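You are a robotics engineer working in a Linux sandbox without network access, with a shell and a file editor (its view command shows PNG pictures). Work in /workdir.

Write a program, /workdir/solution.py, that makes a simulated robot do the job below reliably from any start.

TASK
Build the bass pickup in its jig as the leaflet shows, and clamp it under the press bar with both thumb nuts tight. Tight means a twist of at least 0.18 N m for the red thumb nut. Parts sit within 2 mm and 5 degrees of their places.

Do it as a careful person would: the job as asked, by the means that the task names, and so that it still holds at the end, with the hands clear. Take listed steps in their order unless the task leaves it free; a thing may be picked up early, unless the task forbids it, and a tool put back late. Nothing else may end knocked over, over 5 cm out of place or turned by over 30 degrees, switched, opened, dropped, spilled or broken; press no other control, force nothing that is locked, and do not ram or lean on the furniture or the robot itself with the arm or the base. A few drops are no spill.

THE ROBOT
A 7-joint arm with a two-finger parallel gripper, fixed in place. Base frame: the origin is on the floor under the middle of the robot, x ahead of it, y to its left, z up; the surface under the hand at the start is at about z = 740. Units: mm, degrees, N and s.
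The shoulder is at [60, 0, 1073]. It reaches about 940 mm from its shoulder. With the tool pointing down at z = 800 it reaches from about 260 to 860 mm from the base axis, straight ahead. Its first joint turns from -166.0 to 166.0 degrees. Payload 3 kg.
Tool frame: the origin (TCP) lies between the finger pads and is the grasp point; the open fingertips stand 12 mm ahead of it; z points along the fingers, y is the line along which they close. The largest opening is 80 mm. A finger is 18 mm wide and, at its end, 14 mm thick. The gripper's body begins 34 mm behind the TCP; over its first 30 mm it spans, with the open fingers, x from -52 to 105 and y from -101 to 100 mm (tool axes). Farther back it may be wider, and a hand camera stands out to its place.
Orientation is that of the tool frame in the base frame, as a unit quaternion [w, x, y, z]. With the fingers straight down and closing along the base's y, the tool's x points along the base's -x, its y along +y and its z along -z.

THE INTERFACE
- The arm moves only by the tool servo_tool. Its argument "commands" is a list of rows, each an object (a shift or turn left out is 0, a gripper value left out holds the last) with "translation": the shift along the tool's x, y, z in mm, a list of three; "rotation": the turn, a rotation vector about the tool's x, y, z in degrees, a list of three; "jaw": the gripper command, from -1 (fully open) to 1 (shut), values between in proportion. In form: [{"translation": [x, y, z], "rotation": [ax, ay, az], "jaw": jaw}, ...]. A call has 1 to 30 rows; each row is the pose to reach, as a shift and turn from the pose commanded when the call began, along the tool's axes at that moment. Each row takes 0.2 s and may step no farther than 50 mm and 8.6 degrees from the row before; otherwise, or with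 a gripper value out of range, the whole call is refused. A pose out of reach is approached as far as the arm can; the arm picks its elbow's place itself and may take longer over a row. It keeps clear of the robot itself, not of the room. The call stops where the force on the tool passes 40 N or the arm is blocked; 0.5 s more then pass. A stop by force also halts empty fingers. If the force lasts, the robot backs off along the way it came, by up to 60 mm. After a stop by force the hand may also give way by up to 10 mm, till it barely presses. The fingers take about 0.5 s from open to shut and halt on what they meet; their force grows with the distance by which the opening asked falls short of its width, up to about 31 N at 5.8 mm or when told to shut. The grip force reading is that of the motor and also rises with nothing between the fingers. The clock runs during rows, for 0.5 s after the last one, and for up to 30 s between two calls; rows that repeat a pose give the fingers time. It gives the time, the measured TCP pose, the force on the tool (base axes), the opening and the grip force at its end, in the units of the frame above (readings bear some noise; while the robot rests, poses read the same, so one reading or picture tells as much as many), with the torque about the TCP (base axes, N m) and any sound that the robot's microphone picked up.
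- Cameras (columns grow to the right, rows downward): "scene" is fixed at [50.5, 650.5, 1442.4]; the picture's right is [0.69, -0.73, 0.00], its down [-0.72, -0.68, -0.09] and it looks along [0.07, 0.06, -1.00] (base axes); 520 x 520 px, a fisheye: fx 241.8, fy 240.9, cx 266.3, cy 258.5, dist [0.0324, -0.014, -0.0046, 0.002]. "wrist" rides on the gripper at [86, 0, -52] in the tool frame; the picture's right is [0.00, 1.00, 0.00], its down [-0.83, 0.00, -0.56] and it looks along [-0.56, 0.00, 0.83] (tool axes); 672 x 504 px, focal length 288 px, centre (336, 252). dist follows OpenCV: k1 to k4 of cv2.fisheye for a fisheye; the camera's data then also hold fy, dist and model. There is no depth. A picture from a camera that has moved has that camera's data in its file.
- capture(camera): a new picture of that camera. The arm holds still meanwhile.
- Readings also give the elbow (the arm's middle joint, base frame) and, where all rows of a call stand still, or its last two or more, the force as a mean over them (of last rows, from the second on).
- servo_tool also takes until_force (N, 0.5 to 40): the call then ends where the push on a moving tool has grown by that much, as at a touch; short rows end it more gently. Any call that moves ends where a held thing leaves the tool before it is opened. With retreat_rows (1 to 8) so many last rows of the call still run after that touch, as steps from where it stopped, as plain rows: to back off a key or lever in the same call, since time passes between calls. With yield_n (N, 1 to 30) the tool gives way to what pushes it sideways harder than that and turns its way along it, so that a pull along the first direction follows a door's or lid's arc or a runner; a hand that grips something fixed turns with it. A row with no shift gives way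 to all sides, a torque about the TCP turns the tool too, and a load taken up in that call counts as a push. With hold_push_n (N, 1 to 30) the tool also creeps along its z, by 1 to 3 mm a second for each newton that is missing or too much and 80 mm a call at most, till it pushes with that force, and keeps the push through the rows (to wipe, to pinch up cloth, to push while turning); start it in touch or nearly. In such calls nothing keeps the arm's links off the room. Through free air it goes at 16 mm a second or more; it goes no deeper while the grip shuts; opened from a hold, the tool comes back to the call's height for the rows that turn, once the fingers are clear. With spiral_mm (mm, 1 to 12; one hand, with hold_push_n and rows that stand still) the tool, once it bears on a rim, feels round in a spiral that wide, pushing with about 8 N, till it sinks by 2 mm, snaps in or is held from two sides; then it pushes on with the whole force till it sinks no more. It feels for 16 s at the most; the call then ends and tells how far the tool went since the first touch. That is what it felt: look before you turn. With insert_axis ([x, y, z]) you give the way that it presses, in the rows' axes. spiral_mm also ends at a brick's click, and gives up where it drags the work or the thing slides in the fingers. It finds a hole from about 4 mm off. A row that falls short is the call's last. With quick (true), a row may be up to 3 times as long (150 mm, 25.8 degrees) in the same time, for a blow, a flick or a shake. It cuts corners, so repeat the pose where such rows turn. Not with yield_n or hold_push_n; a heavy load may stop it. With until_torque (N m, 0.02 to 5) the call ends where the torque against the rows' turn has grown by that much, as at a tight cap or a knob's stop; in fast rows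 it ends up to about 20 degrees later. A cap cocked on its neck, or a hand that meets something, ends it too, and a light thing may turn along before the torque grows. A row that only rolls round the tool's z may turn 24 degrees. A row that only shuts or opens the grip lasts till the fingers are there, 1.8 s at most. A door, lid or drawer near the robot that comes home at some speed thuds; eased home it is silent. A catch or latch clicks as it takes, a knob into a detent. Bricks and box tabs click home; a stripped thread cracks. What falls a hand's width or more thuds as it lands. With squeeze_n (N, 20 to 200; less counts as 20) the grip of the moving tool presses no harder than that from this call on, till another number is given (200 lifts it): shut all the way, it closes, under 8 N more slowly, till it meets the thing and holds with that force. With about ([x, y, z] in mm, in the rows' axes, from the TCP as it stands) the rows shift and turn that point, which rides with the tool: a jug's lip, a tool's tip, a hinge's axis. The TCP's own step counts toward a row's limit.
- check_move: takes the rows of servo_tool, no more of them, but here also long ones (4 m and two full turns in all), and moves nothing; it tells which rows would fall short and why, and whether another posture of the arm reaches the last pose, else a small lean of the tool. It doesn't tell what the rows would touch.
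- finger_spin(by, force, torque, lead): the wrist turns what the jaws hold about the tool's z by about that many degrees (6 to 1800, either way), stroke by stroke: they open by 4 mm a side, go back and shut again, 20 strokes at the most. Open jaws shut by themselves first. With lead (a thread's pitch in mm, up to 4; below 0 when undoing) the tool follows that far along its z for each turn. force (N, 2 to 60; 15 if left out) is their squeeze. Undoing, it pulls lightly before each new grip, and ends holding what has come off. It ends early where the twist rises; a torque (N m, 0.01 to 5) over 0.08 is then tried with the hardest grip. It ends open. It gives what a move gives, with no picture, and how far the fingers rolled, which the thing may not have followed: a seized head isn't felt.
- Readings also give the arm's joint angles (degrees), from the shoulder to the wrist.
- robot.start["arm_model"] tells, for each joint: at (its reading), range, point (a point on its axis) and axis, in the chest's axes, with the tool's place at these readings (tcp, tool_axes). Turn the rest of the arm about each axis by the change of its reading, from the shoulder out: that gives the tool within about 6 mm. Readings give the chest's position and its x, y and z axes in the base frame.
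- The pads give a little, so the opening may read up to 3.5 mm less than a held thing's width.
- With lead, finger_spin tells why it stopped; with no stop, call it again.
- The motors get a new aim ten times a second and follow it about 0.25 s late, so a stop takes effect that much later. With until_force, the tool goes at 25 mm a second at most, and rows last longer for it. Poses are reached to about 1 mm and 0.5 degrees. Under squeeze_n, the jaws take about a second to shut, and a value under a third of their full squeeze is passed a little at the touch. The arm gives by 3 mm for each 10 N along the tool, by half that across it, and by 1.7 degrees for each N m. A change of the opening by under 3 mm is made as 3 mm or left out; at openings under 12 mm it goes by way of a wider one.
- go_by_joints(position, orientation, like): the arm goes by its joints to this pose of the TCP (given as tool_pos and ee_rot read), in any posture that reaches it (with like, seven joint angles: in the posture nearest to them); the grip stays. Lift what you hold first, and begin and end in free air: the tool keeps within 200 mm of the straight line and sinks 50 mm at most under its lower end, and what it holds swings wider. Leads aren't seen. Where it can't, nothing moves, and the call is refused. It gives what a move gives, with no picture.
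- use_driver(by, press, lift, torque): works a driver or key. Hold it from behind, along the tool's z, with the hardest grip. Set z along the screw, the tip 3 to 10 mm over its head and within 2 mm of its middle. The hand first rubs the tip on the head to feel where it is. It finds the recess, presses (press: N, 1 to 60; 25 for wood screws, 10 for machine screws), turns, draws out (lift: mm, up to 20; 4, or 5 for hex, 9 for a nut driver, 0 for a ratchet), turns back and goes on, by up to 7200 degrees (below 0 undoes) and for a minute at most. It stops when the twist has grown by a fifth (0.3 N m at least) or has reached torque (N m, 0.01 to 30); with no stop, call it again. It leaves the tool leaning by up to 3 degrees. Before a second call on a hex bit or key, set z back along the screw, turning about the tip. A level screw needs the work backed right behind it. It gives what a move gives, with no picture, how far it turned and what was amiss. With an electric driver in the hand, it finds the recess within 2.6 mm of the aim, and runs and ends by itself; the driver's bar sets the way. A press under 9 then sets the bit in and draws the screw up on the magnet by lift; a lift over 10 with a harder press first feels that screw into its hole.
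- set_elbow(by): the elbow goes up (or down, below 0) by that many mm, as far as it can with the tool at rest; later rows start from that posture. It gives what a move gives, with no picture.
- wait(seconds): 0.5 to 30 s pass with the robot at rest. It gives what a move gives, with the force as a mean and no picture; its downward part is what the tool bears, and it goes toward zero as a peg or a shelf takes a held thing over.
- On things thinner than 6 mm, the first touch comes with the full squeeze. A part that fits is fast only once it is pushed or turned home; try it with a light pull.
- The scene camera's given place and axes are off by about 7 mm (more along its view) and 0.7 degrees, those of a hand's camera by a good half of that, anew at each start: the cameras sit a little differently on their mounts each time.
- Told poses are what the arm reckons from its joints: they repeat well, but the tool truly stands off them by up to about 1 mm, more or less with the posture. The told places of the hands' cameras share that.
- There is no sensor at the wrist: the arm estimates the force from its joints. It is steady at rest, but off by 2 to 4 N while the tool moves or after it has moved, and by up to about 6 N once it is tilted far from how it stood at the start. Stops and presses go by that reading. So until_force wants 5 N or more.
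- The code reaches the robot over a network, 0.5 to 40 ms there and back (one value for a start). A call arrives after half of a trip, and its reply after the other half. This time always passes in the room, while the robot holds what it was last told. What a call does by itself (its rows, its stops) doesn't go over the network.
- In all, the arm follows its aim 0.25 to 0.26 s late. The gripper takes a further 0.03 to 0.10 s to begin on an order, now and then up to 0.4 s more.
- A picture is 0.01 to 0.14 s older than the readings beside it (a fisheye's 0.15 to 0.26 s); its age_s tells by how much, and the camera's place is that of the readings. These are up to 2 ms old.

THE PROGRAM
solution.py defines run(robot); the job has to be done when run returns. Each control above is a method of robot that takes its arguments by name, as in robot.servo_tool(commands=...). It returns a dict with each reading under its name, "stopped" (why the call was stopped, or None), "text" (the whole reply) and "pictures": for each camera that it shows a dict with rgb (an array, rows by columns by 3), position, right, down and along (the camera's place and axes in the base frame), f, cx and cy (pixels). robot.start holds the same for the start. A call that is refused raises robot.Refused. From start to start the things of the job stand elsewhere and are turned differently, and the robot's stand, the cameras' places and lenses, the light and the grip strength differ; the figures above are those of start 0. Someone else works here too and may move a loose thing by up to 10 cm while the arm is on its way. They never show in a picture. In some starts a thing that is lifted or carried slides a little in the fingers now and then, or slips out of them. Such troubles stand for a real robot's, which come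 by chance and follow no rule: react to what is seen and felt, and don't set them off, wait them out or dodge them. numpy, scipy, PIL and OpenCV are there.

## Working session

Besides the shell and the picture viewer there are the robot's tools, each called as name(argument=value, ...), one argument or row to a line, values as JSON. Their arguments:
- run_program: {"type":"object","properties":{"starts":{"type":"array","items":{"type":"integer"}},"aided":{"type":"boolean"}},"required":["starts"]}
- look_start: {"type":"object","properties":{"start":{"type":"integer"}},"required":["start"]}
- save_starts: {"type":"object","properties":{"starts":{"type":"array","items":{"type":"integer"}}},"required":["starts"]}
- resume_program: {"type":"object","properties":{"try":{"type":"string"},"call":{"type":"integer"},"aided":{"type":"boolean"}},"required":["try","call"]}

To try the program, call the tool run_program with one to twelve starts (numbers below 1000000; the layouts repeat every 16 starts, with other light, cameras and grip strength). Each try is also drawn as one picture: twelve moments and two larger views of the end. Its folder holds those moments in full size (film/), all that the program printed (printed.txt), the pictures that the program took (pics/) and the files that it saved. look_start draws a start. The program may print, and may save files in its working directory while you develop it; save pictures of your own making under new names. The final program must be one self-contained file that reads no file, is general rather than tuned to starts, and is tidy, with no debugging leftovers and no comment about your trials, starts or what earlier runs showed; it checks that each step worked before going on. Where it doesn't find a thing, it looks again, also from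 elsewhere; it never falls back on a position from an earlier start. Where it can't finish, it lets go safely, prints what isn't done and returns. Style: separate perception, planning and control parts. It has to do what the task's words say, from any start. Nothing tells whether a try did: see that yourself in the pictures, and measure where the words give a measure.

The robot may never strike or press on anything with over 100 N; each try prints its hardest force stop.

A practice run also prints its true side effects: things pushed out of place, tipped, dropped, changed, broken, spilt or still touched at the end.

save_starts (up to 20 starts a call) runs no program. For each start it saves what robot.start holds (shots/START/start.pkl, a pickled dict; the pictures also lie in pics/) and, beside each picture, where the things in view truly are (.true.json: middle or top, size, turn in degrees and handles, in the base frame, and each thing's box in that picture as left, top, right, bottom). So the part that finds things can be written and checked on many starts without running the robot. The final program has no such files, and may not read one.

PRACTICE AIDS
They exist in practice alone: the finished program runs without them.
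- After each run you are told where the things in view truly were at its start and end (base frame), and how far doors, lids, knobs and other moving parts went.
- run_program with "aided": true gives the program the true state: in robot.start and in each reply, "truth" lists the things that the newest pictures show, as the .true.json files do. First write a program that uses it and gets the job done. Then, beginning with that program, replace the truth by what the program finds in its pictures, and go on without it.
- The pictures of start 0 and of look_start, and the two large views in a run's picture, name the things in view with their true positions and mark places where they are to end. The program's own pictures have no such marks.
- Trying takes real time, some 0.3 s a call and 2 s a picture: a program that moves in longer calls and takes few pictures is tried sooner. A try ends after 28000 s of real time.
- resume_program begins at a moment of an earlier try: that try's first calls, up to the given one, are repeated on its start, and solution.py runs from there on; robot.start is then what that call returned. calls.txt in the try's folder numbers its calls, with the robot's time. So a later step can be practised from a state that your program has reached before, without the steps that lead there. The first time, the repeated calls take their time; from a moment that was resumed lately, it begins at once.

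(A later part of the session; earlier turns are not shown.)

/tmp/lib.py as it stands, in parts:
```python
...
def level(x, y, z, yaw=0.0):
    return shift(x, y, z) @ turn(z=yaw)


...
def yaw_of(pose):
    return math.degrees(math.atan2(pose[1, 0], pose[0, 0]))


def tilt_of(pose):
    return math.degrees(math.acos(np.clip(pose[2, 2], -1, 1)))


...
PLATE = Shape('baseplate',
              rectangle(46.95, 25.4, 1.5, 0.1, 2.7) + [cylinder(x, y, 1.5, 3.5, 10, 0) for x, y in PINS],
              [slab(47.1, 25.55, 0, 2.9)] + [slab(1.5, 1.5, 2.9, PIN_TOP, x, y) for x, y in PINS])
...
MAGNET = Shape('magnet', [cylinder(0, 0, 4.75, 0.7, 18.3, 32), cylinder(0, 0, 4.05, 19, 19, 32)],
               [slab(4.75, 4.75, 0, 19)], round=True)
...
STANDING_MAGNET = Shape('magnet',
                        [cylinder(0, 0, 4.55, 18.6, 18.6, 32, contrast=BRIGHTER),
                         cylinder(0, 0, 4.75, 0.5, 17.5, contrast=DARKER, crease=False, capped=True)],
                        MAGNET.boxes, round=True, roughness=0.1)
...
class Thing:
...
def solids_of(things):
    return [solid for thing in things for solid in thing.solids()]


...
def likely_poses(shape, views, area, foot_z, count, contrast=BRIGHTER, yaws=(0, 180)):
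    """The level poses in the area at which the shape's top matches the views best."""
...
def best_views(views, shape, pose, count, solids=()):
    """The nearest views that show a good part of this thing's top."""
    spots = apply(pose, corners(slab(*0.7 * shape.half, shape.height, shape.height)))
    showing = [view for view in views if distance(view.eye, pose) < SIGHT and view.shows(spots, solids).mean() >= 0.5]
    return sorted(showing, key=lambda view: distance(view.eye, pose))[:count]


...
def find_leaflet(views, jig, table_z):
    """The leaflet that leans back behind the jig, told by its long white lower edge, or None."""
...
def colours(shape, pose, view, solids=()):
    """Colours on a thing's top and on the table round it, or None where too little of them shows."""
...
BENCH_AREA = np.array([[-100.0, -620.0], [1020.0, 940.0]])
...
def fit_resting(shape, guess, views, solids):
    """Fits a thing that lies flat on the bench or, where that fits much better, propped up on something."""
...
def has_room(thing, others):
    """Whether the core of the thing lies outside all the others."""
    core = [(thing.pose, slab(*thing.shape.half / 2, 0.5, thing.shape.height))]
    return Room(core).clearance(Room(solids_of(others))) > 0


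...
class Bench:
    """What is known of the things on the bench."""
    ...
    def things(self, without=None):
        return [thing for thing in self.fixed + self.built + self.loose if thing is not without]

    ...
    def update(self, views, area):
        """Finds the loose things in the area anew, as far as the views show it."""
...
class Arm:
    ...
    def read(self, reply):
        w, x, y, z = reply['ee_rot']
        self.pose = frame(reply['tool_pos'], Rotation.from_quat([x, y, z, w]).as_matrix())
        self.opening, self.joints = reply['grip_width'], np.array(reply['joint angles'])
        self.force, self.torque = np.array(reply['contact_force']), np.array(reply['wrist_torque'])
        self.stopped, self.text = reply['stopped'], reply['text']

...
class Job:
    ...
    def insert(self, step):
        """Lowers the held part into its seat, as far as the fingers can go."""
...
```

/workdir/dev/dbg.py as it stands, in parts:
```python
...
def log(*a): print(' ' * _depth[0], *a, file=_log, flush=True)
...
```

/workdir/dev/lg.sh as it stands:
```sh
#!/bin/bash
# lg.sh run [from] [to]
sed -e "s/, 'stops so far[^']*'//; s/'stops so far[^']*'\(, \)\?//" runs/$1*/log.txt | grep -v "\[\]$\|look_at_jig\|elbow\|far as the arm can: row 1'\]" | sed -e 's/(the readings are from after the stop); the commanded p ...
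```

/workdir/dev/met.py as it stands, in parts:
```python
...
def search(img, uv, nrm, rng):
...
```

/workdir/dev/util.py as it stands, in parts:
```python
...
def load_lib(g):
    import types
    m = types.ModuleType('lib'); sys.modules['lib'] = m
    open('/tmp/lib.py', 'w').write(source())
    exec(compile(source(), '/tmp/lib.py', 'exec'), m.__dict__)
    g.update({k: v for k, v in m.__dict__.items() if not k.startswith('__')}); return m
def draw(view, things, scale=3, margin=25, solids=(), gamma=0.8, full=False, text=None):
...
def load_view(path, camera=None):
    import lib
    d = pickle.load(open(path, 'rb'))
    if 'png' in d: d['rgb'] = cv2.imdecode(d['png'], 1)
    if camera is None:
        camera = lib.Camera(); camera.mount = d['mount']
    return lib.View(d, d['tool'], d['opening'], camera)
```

run_program(
  starts=[33,34,35,36,37,38,39,41,44,45,46,61],
)

```text
start 33: the program ran to its end; ended at 1053 s after 629 calls; force stops 0; side effects: none; picture: runs/018_start33/film.png
truly, at the start (base frame, mm): brass baseplate middle [714.0, 432.0, 746.0], turned 144.0 degrees; wound coil middle [458.0, 174.0, 747.0], turned -67.0 degrees; wound coil middle [720.0, 231.0, 747.0], turned 94.0 degrees; rod magnet middle [435.0, 77.0, 749.0], turned -83.0 degrees; rod magnet middle [633.0, -180.0, 749.0], turned -119.0 degrees; rod magnet middle [579.0, 316.0, 749.0], turned -26.0 degrees; rod magnet middle [586.0, -137.0, 749.0], turned -7.0 degrees; rod magnet middle [696.0, -257.0, 749.0], turned 19.0 degrees; rod magnet middle [697.0, -87.0, 749.0], turned 35.0 degrees; rod magnet middle [743.0, -68.0, 749.0], turned 117.0 degrees; rod magnet middle [436.0, -197.0, 749.0], turned -33.0 degrees; pickup cover shell middle [571.0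, 530.0, 748.0], turned -131.0 degrees; press bar middle [852.0, -150.0, 746.0], turned -160.0 degrees; red thumb nut middle [494.0, -9.0, 747.0], turned -170.0 degrees; red thumb nut middle [553.0, 188.0, 747.0], turned -84.0 degrees; magnet holder middle [610.0, -25.0, 748.0], turned -90.0 degrees
truly, at the end (base frame, mm): brass baseplate middle [645.0, 200.0, 762.0], turned 90.0 degrees; pickup cover shell middle [645.0, 201.0, 767.0], turned -90.0 degrees; press bar middle [645.0, 201.0, 784.0], turned -90.0 degrees; red thumb nut middle [645.0, 132.0, 798.0], turned -175.0 degrees; red thumb nut middle [645.0, 268.0, 798.0], turned -29.0 degrees; magnet holder middle [610.0, -25.0, 748.0], turned -90.0 degrees; pickup leaflet middle [927.0, 252.0, 873.0], turned -89.0 degrees; plate rest middle [585.0, 400.0, 745.0], turned -90.0 degrees
A thumb nut is tight at about 0.32 N m.
A thumb nut is tight at about 0.42 N m.
The pickup is built and clamped.
real time 1238 s, 629 calls, 105 pictures

start 34: the program ran to its end; ended at 1473 s after 982 calls; force stops 0; side effects: none; picture: runs/018_start34/film.png
truly, at the start (base frame, mm): brass baseplate middle [583.0, 414.0, 753.0], turned 154.0 degrees; wound coil middle [734.0, 192.0, 747.0], turned -63.0 degrees; wound coil middle [531.0, 161.0, 747.0], turned 131.0 degrees; rod magnet middle [441.0, -26.0, 749.0], turned -19.0 degrees; rod magnet middle [682.0, 64.0, 749.0], turned -28.0 degrees; rod magnet middle [530.0, 259.0, 749.0], turned -159.0 degrees; rod magnet middle [578.0, 280.0, 749.0], turned 143.0 degrees; rod magnet middle [383.0, 17.0, 749.0], turned -82.0 degrees; rod magnet middle [601.0, 85.0, 749.0], turned 20.0 degrees; rod magnet middle [494.0, -69.0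, 749.0], turned 33.0 degrees; press bar middle [891.0, -81.0, 746.0], turned -163.0 degrees; red thumb nut middle [619.0, -221.0, 747.0], turned -34.0 degrees; red thumb nut middle [704.0, -103.0, 747.0], turned 26.0 degrees; magnet holder middle [610.0, -25.0, 748.0], turned -90.0 degrees
truly, at the end (base frame, mm): brass baseplate middle [645.0, 200.0, 762.0], turned 90.0 degrees; pickup cover shell middle [645.0, 200.0, 767.0], turned 90.0 degrees; press bar middle [645.0, 200.0, 784.0], turned -90.0 degrees; red thumb nut middle [645.0, 132.0, 798.0], turned -20.0 degrees; red thumb nut middle [645.0, 268.0, 798.0], turned 24.0 degrees; magnet holder middle [610.0, -25.0, 748.0], turned -90.0 degrees; pickup leaflet middle [895.0, 251.0, 873.0], turned -96.0 degrees; plate rest middle [626.0, 415.0, 745.0], turned -103.0 degrees
A thumb nut is tight at about 0.20 N m.
A thumb nut is tight at about 0.24 N m.
The pickup is built and clamped.
real time 1761 s, 982 calls, 115 pictures

start 35: the program ran to its end; ended at 878 s after 444 calls; force stops 0; side effects: none; picture: runs/018_start35/film.png
truly, at the start (base frame, mm): brass baseplate middle [457.0, 257.0, 746.0], turned -97.0 degrees; wound coil middle [712.0, 493.0, 747.0], turned -90.0 degrees; wound coil middle [444.0, 512.0, 747.0], turned -110.0 degrees; rod magnet middle [905.0, 88.0, 749.0], turned -153.0 degrees; rod magnet middle [751.0, 395.0, 749.0], turned 77.0 degrees; rod magnet middle [724.0, 293.0, 749.0], turned 79.0 degrees; rod magnet middle [492.0, 176.0, 749.0], turned -50.0 degrees; rod magnet middle [599.0, 189.0, 749.0], turned -31.0 degrees; rod magnet middle [772.0, 282.0, 749.0], turned 111.0 degrees; rod magnet middle [592.0, 417.0, 749.0], turned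 165.0 degrees; pickup cover shell middle [567.0, 636.0, 748.0], turned 155.0 degrees; press bar middle [718.0, 65.0, 746.0], turned -104.0 degrees; red thumb nut middle [648.0, -89.0, 747.0], turned 119.0 degrees; red thumb nut middle [475.0, 77.0, 747.0], turned 46.0 degrees; plate rest middle [585.0, 500.0, 745.0], turned -90.0 degrees
truly, at the end (base frame, mm): brass baseplate middle [645.0, 300.0, 762.0], turned -90.0 degrees; pickup cover shell middle [645.0, 300.0, 767.0], turned 90.0 degrees; press bar middle [645.0, 300.0, 784.0], turned -90.0 degrees; red thumb nut middle [645.0, 232.0, 798.0], turned 111.0 degrees; red thumb nut middle [645.0, 368.0, 798.0], turned 57.0 degrees; magnet holder middle [610.0, 75.0, 748.0], turned -90.0 degrees; pickup leaflet middle [910.0, 372.0, 873.0], turned -88.0 degrees; plate rest middle [585.0, 500.0, 745.0], turned -90.0 degrees
A thumb nut is tight at about 0.42 N m.
A thumb nut is tight at about 0.30 N m.
The pickup is built and clamped.
real time 993 s, 444 calls, 111 pictures

start 36: the program ran to its end; ended at 913 s after 450 calls; force stops 0; side effects: none; picture: runs/018_start36/film.png
truly, at the start (base frame, mm): brass baseplate middle [498.0, 496.0, 746.0], turned -141.0 degrees; wound coil middle [753.0, 505.0, 747.0], turned -37.0 degrees; wound coil middle [548.0, 358.0, 747.0], turned 40.0 degrees; rod magnet middle [616.0, 273.0, 749.0], turned -154.0 degrees; rod magnet middle [784.0, 294.0, 749.0], turned 82.0 degrees; rod magnet middle [608.0, -11.0, 749.0], turned -98.0 degrees; rod magnet middle [614.0, 220.0, 749.0], turned -113.0 degrees; rod magnet middle [728.0, 218.0, 749.0], turned 114.0 degrees; rod magnet middle [542.0, 261.0, 749.0], turned -29.0 degrees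; rod magnet middle [574.0, 162.0, 749.0], turned -127.0 degrees; rod magnet middle [804.0, 371.0, 749.0], turned 171.0 degrees; pickup cover shell middle [546.0, 683.0, 748.0], turned 172.0 degrees; press bar middle [780.0, 150.0, 746.0], turned -87.0 degrees; red thumb nut middle [510.0, 71.0, 747.0], turned -108.0 degrees
truly, at the end (base frame, mm): brass baseplate middle [695.0, 350.0, 762.0], turned -90.0 degrees; pickup cover shell middle [694.0, 351.0, 767.0], turned 90.0 degrees; press bar middle [695.0, 350.0, 784.0], turned -90.0 degrees; red thumb nut middle [695.0, 418.0, 798.0], turned -115.0 degrees; red thumb nut middle [695.0, 282.0, 798.0], turned -63.0 degrees; magnet holder middle [660.0, 125.0, 748.0], turned -90.0 degrees; pickup leaflet middle [942.0, 400.0, 873.0], turned -85.0 degrees; plate rest middle [635.0, 550.0, 745.0], turned -90.0 degrees
A thumb nut is tight at about 0.30 N m.
A thumb nut is tight at about 0.31 N m.
The pickup is built and clamped.
real time 1033 s, 450 calls, 115 pictures

start 37: the program ran to its end; ended at 371 s after 261 calls; force stops 0; side effects: none; picture: runs/018_start37/film.png
truly, at the start (base frame, mm): brass baseplate middle [437.0, 684.0, 746.0], turned -18.0 degrees; wound coil middle [437.0, 379.0, 747.0], turned -41.0 degrees; wound coil middle [333.0, 480.0, 747.0], turned -16.0 degrees; rod magnet middle [540.0, 572.0, 749.0], turned -74.0 degrees; rod magnet middle [686.0, 488.0, 749.0], turned -16.0 degrees; rod magnet middle [717.0, 522.0, 749.0], turned 19.0 degrees; rod magnet middle [521.0, 426.0, 749.0], turned -37.0 degrees; rod magnet middle [589.0, 580.0, 749.0], turned -3.0 degrees; rod magnet middle [819.0, 78.0, 749.0], turned -24.0 degrees; rod magnet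 middle [731.0, 132.0, 749.0], turned -127.0 degrees; pickup cover shell middle [233.0, 692.0, 748.0], turned -162.0 degrees; press bar middle [493.0, 210.0, 746.0], turned 145.0 degrees; red thumb nut middle [867.0, 216.0, 747.0], turned -125.0 degrees; red thumb nut middle [788.0, 316.0, 747.0], turned -32.0 degrees; plate rest middle [414.0, 555.0, 745.0], turned -45.0 degrees
truly, at the end (base frame, mm): brass baseplate middle [598.0, 456.0, 762.0], turned -45.0 degrees; wound coil middle [591.0, 448.0, 766.0], turned -45.0 degrees; wound coil middle [606.0, 464.0, 766.0], turned -45.0 degrees; rod magnet middle [819.0, 78.0, 749.0], turned -24.0 degrees; pickup cover shell middle [233.0, 692.0, 748.0], turned -162.0 degrees; press bar middle [493.0, 210.0, 746.0], turned 145.0 degrees; red thumb nut middle [867.0, 216.0, 747.0], turned -125.0 degrees; red thumb nut middle [788.0, 316.0, 747.0], turned -32.0 degrees
Trying again: the magnet is no longer where it was.
Trying again: the magnet is no longer where it was.
Trying again: the magnet is no longer where it was.
Trying again: the magnet is no longer where it was.
Trying again: the magnet is no longer where it was.
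Stopped: the magnet is no longer where it was. Not done: fit a magnet, fit a cover, fit a press bar, fit a thumb nut, fit a thumb nut, tighten a thumb nut, tighten a thumb nut.
real time 496 s, 261 calls, 83 pictures

start 38: the program ran to its end; ended at 1290 s after 833 calls; force stops 0; side effects: none; picture: runs/018_start38/film.png
truly, at the start (base frame, mm): brass baseplate middle [509.0, 302.0, 746.0], turned -169.0 degrees; wound coil middle [553.0, 393.0, 747.0], turned 143.0 degrees; wound coil middle [798.0, 405.0, 747.0], turned 68.0 degrees; rod magnet middle [660.0, -9.0, 749.0], turned 86.0 degrees; rod magnet middle [730.0, -86.0, 749.0], turned 82.0 degrees; rod magnet middle [787.0, 200.0, 749.0], turned -29.0 degrees; rod magnet middle [797.0, 106.0, 749.0], turned -124.0 degrees; rod magnet middle [614.0, 288.0, 749.0], turned -129.0 degrees; rod magnet middle [793.0, 274.0, 749.0], turned 168.0 degrees; rod magnet middle [794.0, 331.0, 749.0], turned 164.0 degrees; rod magnet middle [598.0, 85.0, 749.0], turned 124.0 degrees; pickup cover shell middle [594.0, 672.0, 748.0], turned -73.0 degrees; press bar middle [530.0, 115.0, 746.0], turned -62.0 degrees; red thumb nut middle [753.0, -34.0, 747.0], turned -11.0 degrees; red thumb nut middle [788.0, 50.0, 747.0], turned 69.0 degrees
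truly, at the end (base frame, mm): brass baseplate middle [695.0, 350.0, 762.0], turned 90.0 degrees; pickup cover shell middle [695.0, 351.0, 767.0], turned -90.0 degrees; press bar middle [695.0, 350.0, 784.0], turned -90.0 degrees; red thumb nut middle [695.0, 282.0, 798.0], turned -8.0 degrees; red thumb nut middle [695.0, 418.0, 798.0], turned 49.0 degrees; magnet holder middle [660.0, 125.0, 748.0], turned -90.0 degrees; pickup leaflet middle [956.0, 303.0, 873.0], turned -96.0 degrees; plate rest middle [635.0, 550.0, 745.0], turned -90.0 degrees
A thumb nut is tight at about 0.25 N m.
A thumb nut is tight at about 0.34 N m.
The pickup is built and clamped.
real time 1530 s, 833 calls, 114 pictures

start 39: the program ran to its end; ended at 944 s after 469 calls; force stops 0; side effects: none; picture: runs/018_start39/film.png
truly, at the start (base frame, mm): brass baseplate middle [71.0, 747.0, 746.0], turned 139.0 degrees; wound coil middle [547.0, 649.0, 747.0], turned 94.0 degrees; wound coil middle [351.0, 507.0, 747.0], turned 88.0 degrees; rod magnet middle [629.0, 592.0, 749.0], turned -20.0 degrees; rod magnet middle [492.0, 389.0, 749.0], turned 176.0 degrees; rod magnet middle [651.0, 328.0, 749.0], turned -164.0 degrees; rod magnet middle [619.0, 632.0, 749.0], turned 24.0 degrees; rod magnet middle [429.0, 429.0, 749.0], turned -168.0 degrees; rod magnet middle [467.0, 404.0, 749.0], turned 64.0 degrees; rod magnet middle [650.0, 271.0, 749.0], turned 158.0 degrees; pickup cover shell middle [199.0, 657.0, 748.0], turned 122.0 degrees; press bar middle [718.0, 490.0, 746.0], turned -50.0 degrees; red thumb nut middle [541.0, 296.0, 747.0], turned -13.0 degrees; red thumb nut middle [748.0, 333.0, 747.0], turned 89.0 degrees; magnet holder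 middle [590.0, 414.0, 748.0], turned -45.0 degrees
truly, at the end (base frame, mm): brass baseplate middle [456.0, 597.0, 762.0], turned 135.0 degrees; pickup cover shell middle [456.0, 598.0, 767.0], turned 135.0 degrees; press bar middle [456.0, 598.0, 784.0], turned -45.0 degrees; red thumb nut middle [408.0, 646.0, 798.0], turned -14.0 degrees; red thumb nut middle [504.0, 549.0, 798.0], turned 106.0 degrees; magnet holder middle [590.0, 414.0, 748.0], turned -45.0 degrees; pickup leaflet middle [642.0, 796.0, 873.0], turned -47.0 degrees; plate rest middle [272.0, 696.0, 745.0], turned -45.0 degrees
Trying again: a move fell short (stopped in row 4: the held thing left the tool; the commanded pose is now the measured one).
A thumb nut is tight at about 0.33 N m.
A thumb nut is tight at about 0.55 N m.
The pickup is built and clamped.
real time 1042 s, 469 calls, 125 pictures

start 41: the program ran to its end; ended at 839 s after 402 calls; force stops 0; side effects: none; picture: runs/018_start41/film.png
truly, at the start (base frame, mm): brass baseplate middle [598.0, 457.0, 753.0], turned -125.0 degrees; wound coil middle [750.0, 540.0, 747.0], turned 88.0 degrees; wound coil middle [452.0, 469.0, 747.0], turned -24.0 degrees; rod magnet middle [579.0, -39.0, 749.0], turned -50.0 degrees; rod magnet middle [469.0, 61.0, 749.0], turned 159.0 degrees; rod magnet middle [717.0, 209.0, 749.0], turned 142.0 degrees; rod magnet middle [514.0, 10.0, 749.0], turned 155.0 degrees; rod magnet middle [510.0, 168.0, 749.0], turned -159.0 degrees; rod magnet middle [742.0, 360.0, 749.0], turned 81.0 degrees; rod magnet middle [734.0, 63.0, 749.0], turned 131.0 degrees; rod magnet middle [550.0, 292.0, 749.0], turned -175.0 degrees; pickup cover shell middle [639.0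, 633.0, 748.0], turned -49.0 degrees; press bar middle [789.0, -5.0, 746.0], turned 167.0 degrees; red thumb nut middle [518.0, 236.0, 747.0], turned -84.0 degrees; red thumb nut middle [709.0, -91.0, 747.0], turned -141.0 degrees; magnet holder middle [610.0, 75.0, 748.0], turned -90.0 degrees
truly, at the end (base frame, mm): brass baseplate middle [645.0, 301.0, 762.0], turned -90.0 degrees; pickup cover shell middle [646.0, 300.0, 767.0], turned -90.0 degrees; press bar middle [645.0, 301.0, 784.0], turned -90.0 degrees; red thumb nut middle [645.0, 368.0, 798.0], turned -154.0 degrees; red thumb nut middle [645.0, 232.0, 798.0], turned -134.0 degrees; magnet holder middle [610.0, 75.0, 748.0], turned -90.0 degrees; pickup leaflet middle [902.0, 362.0, 873.0], turned -95.0 degrees; plate rest middle [584.0, 518.0, 745.0], turned -88.0 degrees
A thumb nut is tight at about 0.47 N m.
A thumb nut is tight at about 0.46 N m.
The pickup is built and clamped.
real time 948 s, 402 calls, 112 pictures

start 44: the program ran to its end; ended at 987 s after 517 calls; force stops 0; side effects: none; picture: runs/018_start44/film.png
truly, at the start (base frame, mm): brass baseplate middle [570.0, 386.0, 754.0], turned -180.0 degrees; wound coil middle [549.0, 217.0, 747.0], turned -75.0 degrees; wound coil middle [747.0, 521.0, 747.0], turned 47.0 degrees; rod magnet middle [563.0, 285.0, 749.0], turned -78.0 degrees; rod magnet middle [698.0, -172.0, 749.0], turned -172.0 degrees; rod magnet middle [732.0, 294.0, 749.0], turned 33.0 degrees; rod magnet middle [673.0, -116.0, 749.0], turned -20.0 degrees; rod magnet middle [765.0, 273.0, 749.0], turned 32.0 degrees; rod magnet middle [420.0, -43.0, 749.0], turned -28.0 degrees; pickup cover shell middle [501.0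, 592.0, 748.0], turned 41.0 degrees; press bar middle [747.0, 91.0, 746.0], turned -93.0 degrees; red thumb nut middle [530.0, 136.0, 747.0], turned -40.0 degrees; red thumb nut middle [455.0, 142.0, 747.0], turned 117.0 degrees
truly, at the end (base frame, mm): brass baseplate middle [645.0, 200.0, 762.0], turned 90.0 degrees; pickup cover shell middle [646.0, 200.0, 767.0], turned 90.0 degrees; press bar middle [645.0, 201.0, 784.0], turned -90.0 degrees; red thumb nut middle [645.0, 268.0, 798.0], turned -13.0 degrees; red thumb nut middle [645.0, 132.0, 798.0], turned 89.0 degrees; magnet holder middle [610.0, -25.0, 748.0], turned -90.0 degrees; pickup leaflet middle [887.0, 244.0, 873.0], turned -90.0 degrees; plate rest middle [586.0, 453.0, 745.0], turned -68.0 degrees
Trying again: a move fell short (stopped in row 4: the held thing left the tool; the commanded pose is now the measured one).
Trying again: a move fell short (stopped in row 6: the held thing left the tool; the commanded pose is now the measured one).
A thumb nut is tight at about 0.38 N m.
A thumb nut is tight at about 0.28 N m.
The pickup is built and clamped.
real time 1069 s, 517 calls, 136 pictures

start 45: the program ran to its end; ended at 976 s after 455 calls; force stops 0; side effects: none; picture: runs/018_start45/film.png
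truly, at the start (base frame, mm): brass baseplate middle [411.0, 568.0, 746.0], turned 79.0 degrees; wound coil middle [718.0, 407.0, 747.0], turned -89.0 degrees; wound coil middle [514.0, 429.0, 747.0], turned 172.0 degrees; rod magnet middle [443.0, 147.0, 749.0], turned -145.0 degrees; rod magnet middle [539.0, 296.0, 749.0], turned -176.0 degrees; rod magnet middle [445.0, 212.0, 749.0], turned -53.0 degrees; rod magnet middle [499.0, 114.0, 749.0], turned -109.0 degrees; rod magnet middle [754.0, 176.0, 749.0], turned 121.0 degrees; rod magnet middle [515.0, 164.0, 749.0], turned 169.0 degrees; rod magnet middle [643.0, -42.0, 749.0], turned 3.0 degrees; pickup cover shell middle [678.0, 556.0, 748.0], turned -157.0 degrees; press bar middle [700.0, 178.0, 746.0], turned -83.0 degrees; red thumb nut middle [708.0, 312.0, 747.0], turned -179.0 degrees; red thumb nut middle [676.0, 35.0, 747.0], turned -58.0 degrees
truly, at the end (base frame, mm): brass baseplate middle [645.0, 400.0, 762.0], turned 90.0 degrees; pickup cover shell middle [645.0, 400.0, 767.0], turned 90.0 degrees; press bar middle [645.0, 400.0, 784.0], turned -90.0 degrees; red thumb nut middle [645.0, 468.0, 798.0], turned 93.0 degrees; red thumb nut middle [645.0, 332.0, 798.0], turned -72.0 degrees; magnet holder middle [610.0, 175.0, 748.0], turned -90.0 degrees; pickup leaflet middle [895.0, 272.0, 873.0], turned -84.0 degrees; plate rest middle [585.0, 600.0, 745.0], turned -90.0 degrees
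Trying again: the coil is no longer where it was.
A thumb nut is tight at about 0.39 N m.
A thumb nut is tight at about 0.32 N m.
The pickup is built and clamped.
real time 1099 s, 455 calls, 120 pictures

start 46: the program ran to its end; ended at 278 s after 143 calls; force stops 0; side effects: none; picture: runs/018_start46/film.png
truly, at the start (base frame, mm): brass baseplate middle [266.0, 463.0, 752.0], turned -117.0 degrees; wound coil middle [393.0, 680.0, 747.0], turned -38.0 degrees; wound coil middle [410.0, 447.0, 747.0], turned 27.0 degrees; rod magnet middle [724.0, 373.0, 749.0], turned -51.0 degrees; rod magnet middle [729.0, 266.0, 749.0], turned -24.0 degrees; rod magnet middle [759.0, 422.0, 749.0], turned 173.0 degrees; rod magnet middle [797.0, 313.0, 749.0], turned 131.0 degrees; pickup cover shell middle [277.0, 771.0, 748.0], turned 114.0 degrees; press bar middle [577.0, 271.0, 746.0], turned -27.0 degrees; red thumb nut middle [520.0, 399.0, 747.0], turned -38.0 degrees; red thumb nut middle [856.0, 389.0, 747.0], turned -5.0 degrees
truly, at the end (base frame, mm): brass baseplate middle [266.0, 463.0, 752.0], turned -117.0 degrees; wound coil middle [393.0, 680.0, 747.0], turned -38.0 degrees; wound coil middle [410.0, 447.0, 747.0], turned 27.0 degrees; rod magnet middle [499.0, 647.0, 749.0], turned 105.0 degrees; rod magnet middle [421.0, 531.0, 749.0], turned 173.0 degrees; rod magnet middle [724.0, 373.0, 749.0], turned -51.0 degrees; rod magnet middle [729.0, 266.0, 749.0], turned -24.0 degrees; rod magnet middle [759.0, 422.0, 749.0], turned 173.0 degrees; rod magnet middle [561.0, 622.0, 749.0], turned -168.0 degrees; rod magnet middle [797.0, 313.0, 749.0], turned 131.0 degrees; rod magnet middle [444.0, 415.0, 749.0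], turned 78.0 degrees; pickup cover shell middle [277.0, 771.0, 748.0], turned 114.0 degrees; press bar middle [577.0, 271.0, 746.0], turned -27.0 degrees; red thumb nut middle [520.0, 399.0, 747.0], turned -38.0 degrees; red thumb nut middle [856.0, 389.0, 747.0], turned -5.0 degrees
Stopped: no baseplate is to be found. Not done: fit a baseplate, fit a coil, fit a coil, fit a magnet, fit a magnet, fit a magnet, fit a magnet, fit a magnet, fit a magnet, fit a magnet, fit a magnet, fit a cover, fit a press bar, fit a thumb nut, fit a thumb nut, tighten a thumb nut, tighten a thumb nut.
real time 418 s, 143 calls, 58 pictures

start 61: the program ran to its end; ended at 976 s after 454 calls; force stops 0; side effects: none; picture: runs/018_start61/film.png
truly, at the start (base frame, mm): brass baseplate middle [411.0, 568.0, 746.0], turned 79.0 degrees; wound coil middle [718.0, 408.0, 747.0], turned -89.0 degrees; wound coil middle [514.0, 429.0, 747.0], turned 172.0 degrees; rod magnet middle [442.0, 148.0, 749.0], turned -145.0 degrees; rod magnet middle [539.0, 296.0, 749.0], turned -176.0 degrees; rod magnet middle [445.0, 212.0, 749.0], turned -53.0 degrees; rod magnet middle [752.0, 59.0, 749.0], turned 171.0 degrees; rod magnet middle [499.0, 114.0, 749.0], turned -109.0 degrees; rod magnet middle [754.0, 176.0, 749.0], turned 121.0 degrees; rod magnet middle [515.0, 164.0, 749.0], turned 169.0 degrees; rod magnet middle [643.0, -42.0, 749.0], turned 3.0 degrees; pickup cover shell middle [677.0, 556.0, 748.0], turned -157.0 degrees; press bar middle [700.0, 179.0, 746.0], turned -83.0 degrees; red thumb nut middle [708.0, 312.0, 747.0], turned -179.0 degrees; red thumb nut middle [676.0, 35.0, 747.0], turned -58.0 degrees
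truly, at the end (base frame, mm): brass baseplate middle [644.0, 400.0, 762.0], turned 90.0 degrees; pickup cover shell middle [645.0, 401.0, 767.0], turned 90.0 degrees; press bar middle [645.0, 400.0, 784.0], turned -90.0 degrees; red thumb nut middle [645.0, 468.0, 798.0], turned 76.0 degrees; red thumb nut middle [645.0, 332.0, 798.0], turned -66.0 degrees; magnet holder middle [610.0, 175.0, 748.0], turned -90.0 degrees; pickup leaflet middle [894.0, 273.0, 873.0], turned -84.0 degrees; plate rest middle [585.0, 600.0, 745.0], turned -90.0 degrees
A thumb nut is tight at about 0.28 N m.
A thumb nut is tight at about 0.48 N m.
The pickup is built and clamped.
real time 1115 s, 454 calls, 114 pictures
```

```bash
cd /workdir; W=210 dev/lg.sh 018_start46 1 30; echo; W=210 dev/lg.sh 018_start37 | tail -32
```

```text
take_stock() #0
fit(baseplate) #56
seen_in_place(baseplate) #56
fit look_at_seat v25 baseplate q0.43 s0.88 [-0.3 -0.1 -1.1 -0.1  1.1 -0.1]
fit look_at_seat v25 baseplate q0.49 s0.88 [-0.1 -0.  -0.  -0.   0.   0. ]
search_bench(baseplate) #58
!! Stuck('no baseplate is to be found')
withdraw() #140

!! Setback('the magnet is no longer where it was')
recover() #233
look_around([ 16.6 277.6 778.1]) #235
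fit(magnet) #235
take(magnet@[ 16.7 274.8 739.4]/y0/t0, G[ 0.7  0.7 15.9] y-135 t10 o24) #236
fit refit v78 magnet q0.12 s1.00 [-0.7 -5.1  0.1  0.  -0.   0. ]
!! Setback('the magnet is no longer where it was')
recover() #238
look_around([ 17.4 275.7 779.3]) #240
fit(magnet) #240
take(magnet@[ 16.7 274.8 739.4]/y0/t0, G[ 0.7  0.7 15.9] y-135 t10 o24) #241
fit refit v79 magnet q0.08 s1.00 [-3.  -4.4  0.2  0.  -0.   0. ]
!! Setback('the magnet is no longer where it was')
recover() #243
look_around([ 17.8 275.1 780.5]) #245
fit(magnet) #245
take(magnet@[ 16.7 274.8 739.4]/y0/t0, G[ 0.7  0.7 15.9] y-135 t10 o24) #246
fit refit v80 magnet q0.11 s1.00 [-0.6 -5.4  0.1  0.  -0.   0. ]
!! Setback('the magnet is no longer where it was')
recover() #248
look_around([ 16.8 274.8 779.1]) #250
fit(magnet) #250
take(magnet@[ 16.7 274.8 739.4]/y0/t0, G[ 0.7  0.7 15.9] y-135 t10 o24) #251
fit refit v81 magnet q0.06 s1.00 [-2.  -5.5  0.2  0.  -0.   0. ]
!! Setback('the magnet is no longer where it was')
recover() #253
look_around([ 17.3 274.9 779.3]) #255
fit(magnet) #255
take(magnet@[ 16.7 274.8 739.4]/y0/t0, G[ 0.7  0.7 15.9] y-135 t10 o24) #256
fit refit v82 magnet q0.08 s1.00 [-2.  -5.5  0.2  0.  -0.   0. ]
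!! Setback('the magnet is no longer where it was')
withdraw() #258
```

```bash
cd /workdir; W=210 dev/lg.sh 018_start39 | grep -B6 -A14 'left the tool.*\]' | head -40; echo; W=210 dev/lg.sh 018_start44 | grep -B8 -A12 'left the tool.*\]' | head -70
```

```text
fit look_at_seat v52 magnet q0.63 s0.67 [-0.  -0.2  0.   0.  -0.  -0. ] -> [455.2 583.8 759.2]
fit(magnet) #151
take(magnet@[467.2 404.2 739.8]/y0/t0, G[ 0. -0. 23.] y120 t0 o24) #151
fit refit v53 magnet q0.49 s1.00 [-0.1 -0.1  0.   0.   0.  -0. ]
lower(16.8, 2.0) #153 -> -0.41
fit refit v54 magnet q0.52 s1.00 [-0.1  0.2  0.1 -0.  -0.  -0. ]
* t237 [467.  403.7 791.5] F [-1.1 -0.9 -1.7] o 0.0 ['stopped in row 4: the held thing left the tool; the commanded pose is now the measured one']
!! Setback('a move fell short (stopped in row 4: the held thing left the tool; the commanded pose is now the measured one)')
recover() #157
look_around([467.  403.7 791.5]) #159
fit(magnet) #167
take(magnet@[467.  403.9 739.9]/y0/t0, G[ 0. -0. 23.] y120 t0 o24) #167
fit refit v59 magnet q0.47 s1.00 [ 0.2  0.2  0.   0.   0.  -0. ]
lower(17.0, 2.0) #171 -> -0.60
fit refit v60 magnet q0.51 s1.00 [ 0.1  0.3 -0.   0.  -0.   0. ]
fit fit_hold v61 magnet q0.45 s0.59 [ 0.3 -0.   0.1  0.3  0.2  0. ] -> True
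insert(magnet) #178
fit fit_hold v62 magnet q0.59 s0.60 [-0.1 -0.1 -0.  -0.   0.1 -0. ]
lined [ 0.7 -0.5 -0.1] [-0.1  0.7 -0.1 -0.2 -0.1]
lower(12.9) #183 -> 0.59
aside [ 0.7  0.6 -0.1 -0.2 -0.1]

seen_in_place(baseplate) #83
fit look_at_seat v33 baseplate q0.93 s0.88 [ 0.1 -0.  -0.2  0.1 -0.2 -0.3]
fit look_at_seat v33 baseplate q0.92 s0.88 [ 0.1 -0.  -0.   0.  -0.  -0.3] -> [644.6 200.4 755.8]
fit(coil) #85
take(coil@[549.3 217.6 739.4]/y105/t0, G[-20.9   0.   13.5] y0 t0 o36) #85
fit refit v34 coil q0.83 s1.00 [-0.1  0.3  0.   0.  -0.   0.1]
lower(25.4, 2.0) #87 -> -0.23
fit refit v35 coil q0.88 s0.95 [ 0.2 -0.1  0.1  0.  -0.   0.1]
* t162 [554.2 196.6 782. ] F [-1.1 -0.7  1.2] o 0.0 ['stopped in row 4: the held thing left the tool; the commanded pose is now the measured one']
!! Setback('a move fell short (stopped in row 4: the held thing left the tool; the commanded pose is now the measured one)')
recover() #91
look_around([554.2 196.6 782. ]) #93
fit(coil) #101
take(coil@[549.6 215.5 739.3]/y105/t0, G[-20.9   0.   13.5] y0 t0 o36) #102
fit refit v40 coil q0.86 s1.00 [ 0.3  0.1  0.1  0.  -0.  -0.3]
lower(25.8, 2.0) #106 -> -0.57
fit refit v41 coil q0.86 s0.95 [-0.   0.   0.1  0.  -0.   0.2]
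fit fit_hold v42 coil q0.91 s0.93 [ 0.3  0.1  0.1 -0.1 -0.2 -0.2] -> True
set_down() #113
lower(11.0) #114
* t200 [522.1 189.4 754. ] F [-0.8 -1.2  2.1] o 21.4 ["stopped in row 12: touch"] -> 3.6
--
fit look_at_seat v85 magnet q0.69 s0.68 [-0.4  0.2 -0.  -0.  -0.   0. ] -> [656.  190.6 758.7]
fit(magnet) #264
take(magnet@[419.7 -42.3 739.4]/y0/t0, G[-0. -0. 23.] y60 t0 o24) #264
fit refit v86 magnet q0.56 s1.00 [ 0.   0.4 -0.   0.   0.  -0. ]
lower(15.5, 2.0) #268 -> -0.01
fit refit v87 magnet q0.58 s1.00 [ 0.  -0.1 -0.  -0.   0.   0. ]
fit fit_hold v88 magnet q0.60 s0.58 [-0.2  0.  -0.  -0.1 -0.  -0. ] -> True
insert(magnet) #273
* t394 [486.7  -2.8 837.6] F [-1.6 -1.3  1.1] o 0.0 ['stopped in row 6: the held thing left the tool; the commanded pose is now the measured one']
!! Setback('a move fell short (stopped in row 6: the held thing left the tool; the commanded pose is now the measured one)')
recover() #274
look_around([486.7  -2.8 837.6]) #276
fit(magnet) #284
take(magnet@[450.8 -27.1 744.2]/y135/t90, G[-10.7   0.   17.2] y0 t41 o24) #285
lower(25.9, 2.0) #290 -> 0.29
lower(4.0, 0.50) #292
* t426 [466.  -19.6 754.6] F [-2.6 -0.3  2.8] o 23.4 ["stopped in row 6: touch"] -> 3.4
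fit fit_hold v95 magnet q0.51 s0.55 [-2.4  0.  -1.3  0.2 -5.1  0. ] -> True
set_down() #297
lower(11.0) #298
* t437 [460.5 -25.9 759.9] F [ 0.3 -0.8  1.8] o 8.3 ["stopped in row 11: touch"] -> 2.8
```

```bash
cd /workdir; cat > dev/surv.py <<'E'
import sys,re; sys.path.insert(0,'/workdir/dev')
from util import *; m=load_lib(globals())
np.set_printoptions(precision=1,suppress=True,linewidth=200)
def survey(run):
    """first survey of a run: bench (fixed things only) and the views"""
    first=int(re.search(r'fit (?:refit|look_at_seat) v(\d+)',open(run+'/log.txt').read()).group(1))
    fs=sorted(glob.glob(run+'/v_*.pkl'))[:first+1]; cam=load_view(fs[-1]).camera
    vs=[load_view(f,cam) for f in fs[:-1]]
    for k,v in enumerate(vs): v.n=k
    far=[v for v in vs if v.tool[2,3]>970]; near=[v for v in vs if v.tool[2,3]<=970]
    jig=next(f for f in map(fit_jig,near[::-1]) if f).pose; jig=level(*jig[:2,3],756.3,yaw_of(jig))
    return Bench(jig,find_leaflet(far[-16:],jig,739.9)),far[-16:]
def tint(shape,pose,views,solids):
    s=[f for f in (colours(shape,pose,v,solids) for v in views) if f]
    if not s: return None
    r,g,b=np.median([np.log(np.median(t,0)+10)-np.log(np.median(q,0)+10) for t,q in s],axis=0); return np.round([(r+g+b)/3,r-g,g-b],2).tolist()
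E
cat > dev/t23.py <<'E'
from surv import *
b,vs=survey('runs/018_start46'); ims=[]
for score,g in likely_poses(PLATE,vs,BENCH_AREA,739.9,8):
    near=best_views(vs,PLATE,g,3); f=fit_resting(PLATE,g,near,[])
    print(round(score,2),g[:3,3],round(yaw_of(g)),tint(PLATE,g,near,[]),round(f.quality,2),round(tilt_of(f.pose)))
true=level(266,463,746,63)
for v in best_views(vs,PLATE,true,4): ims.append(cv2.resize(draw(v,[(PLATE,true)],3),(330,330)))
b,vs=survey('runs/018_start37'); b.update(vs,BENCH_AREA); print([(t.shape.name[:3],t.pose[:2,3]) for t in b.loose])
oth=[t for t in b.things() if t.shape is not MAGNET]
for score,g in likely_poses(STANDING_MAGNET,vs,BENCH_AREA,739.9,44):
    near=best_views(vs,STANDING_MAGNET,g,3,solids_of(oth))
    if score<0.2 or not has_room(Thing(MAGNET,g),oth): continue
    f=fit_resting(STANDING_MAGNET,g,near,solids_of(oth))
    print(round(score,2),g[:3,3],len(near),tint(STANDING_MAGNET,g,near,solids_of(oth)),round(f.quality,2))
for p in (level(16.7,274.8,740),level(819,78,740)):
    for v in best_views(vs,MAGNET,p,2): ims.append(cv2.resize(draw(v,[(MAGNET,p)],3,margin=50),(330,330)))
ims+=[ims[0]*0]*4
cv2.imwrite('view/a.png',np.vstack([np.hstack(ims[:4]),np.hstack(ims[4:8])])[...,::-1])
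E
python3 dev/t23.py
```

```text
0.62 [264.5 462.5 739.9] 66 [0.6000000238418579, -0.019999999552965164, -0.029999999329447746] 0.88 6
0.38 [280.5 772.5 739.9] 115 [0.6499999761581421, 0.0, -0.009999999776482582] 0.48 19
0.33 [750.5 550.5 739.9] 128 [0.75, 0.0, 0.009999999776482582] 0.68 6
0.31 [ 708.5 -211.5  739.9] 133 [-0.4300000071525574, -0.05000000074505806, -0.10999999940395355] 0.15 0
0.3 [538.5 536.5 739.9] 133 [0.07999999821186066, -0.0, 0.0] 0.45 14
0.3 [518.5 518.5 739.9] 137 [0.10999999940395355, -0.0, -0.009999999776482582] 0.34 0
0.29 [694.5 618.5 739.9] 128 [0.2800000011920929, -0.009999999776482582, -0.03999999910593033] 0.51 5
0.28 [ 740.5 -211.5  739.9] 44 [-0.28999999165534973, -0.05999999865889549, -0.10000000149011612] 0.22 0
[('mag', array([731.7, 271.7])), ('cov', array([232.3, 691.6])), ('pre', array([493.1, 209.1])), ('bas', array([437.2, 684.3])), ('pla', array([413.3, 554.9])), ('thu', array([866.7, 215.1])), ('thu', array([787.4, 315.8])), ('coi', array([332.6, 480.2])), ('coi', array([437. , 378.7])), ('mag', array([686.7, 487.8])), ('mag', array([716.7, 521.5])), ('mag', array([521. , 426.1])), ('mag', array([589.5, 579.8])), ('mag', array([735.3, 405.8])), ('mag', array([ 16.8, 274.8])), ('mag', array([730.3, 131.2])), ('mag', array([540.4, 571. ]))]
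0.8 [686.5 488.5 739.9] 3 [0.6200000047683716, -0.0, 0.009999999776482582] 0.88
0.79 [716.5 522.5 739.9] 3 [0.5, 0.0, 0.009999999776482582] 0.9
0.79 [520.5 426.5 739.9] 3 [0.5799999833106995, 0.0, 0.009999999776482582] 0.87
0.74 [590.5 580.5 739.9] 3 [0.27000001072883606, 0.0, 0.019999999552965164] 0.86
0.72 [734.5 406.5 739.9] 3 [0.25999999046325684, 0.0, 0.019999999552965164] 0.87
0.71 [ 16.5 274.5 739.9] 1 [0.20999999344348907, -0.0, -0.03999999910593033] 0.63
0.69 [730.5 130.5 739.9] 3 [0.5199999809265137, -0.009999999776482582, 0.019999999552965164] 0.82
0.69 [540.5 570.5 739.9] 3 [0.28999999165534973, -0.009999999776482582, -0.0] 0.84
0.6 [818.5  78.5 739.9] 3 [0.20000000298023224, 0.009999999776482582, 0.009999999776482582] 0.79
0.41 [518.5 532.5 739.9] 3 [0.8299999833106995, -0.0, 0.029999999329447746] 0.36
```

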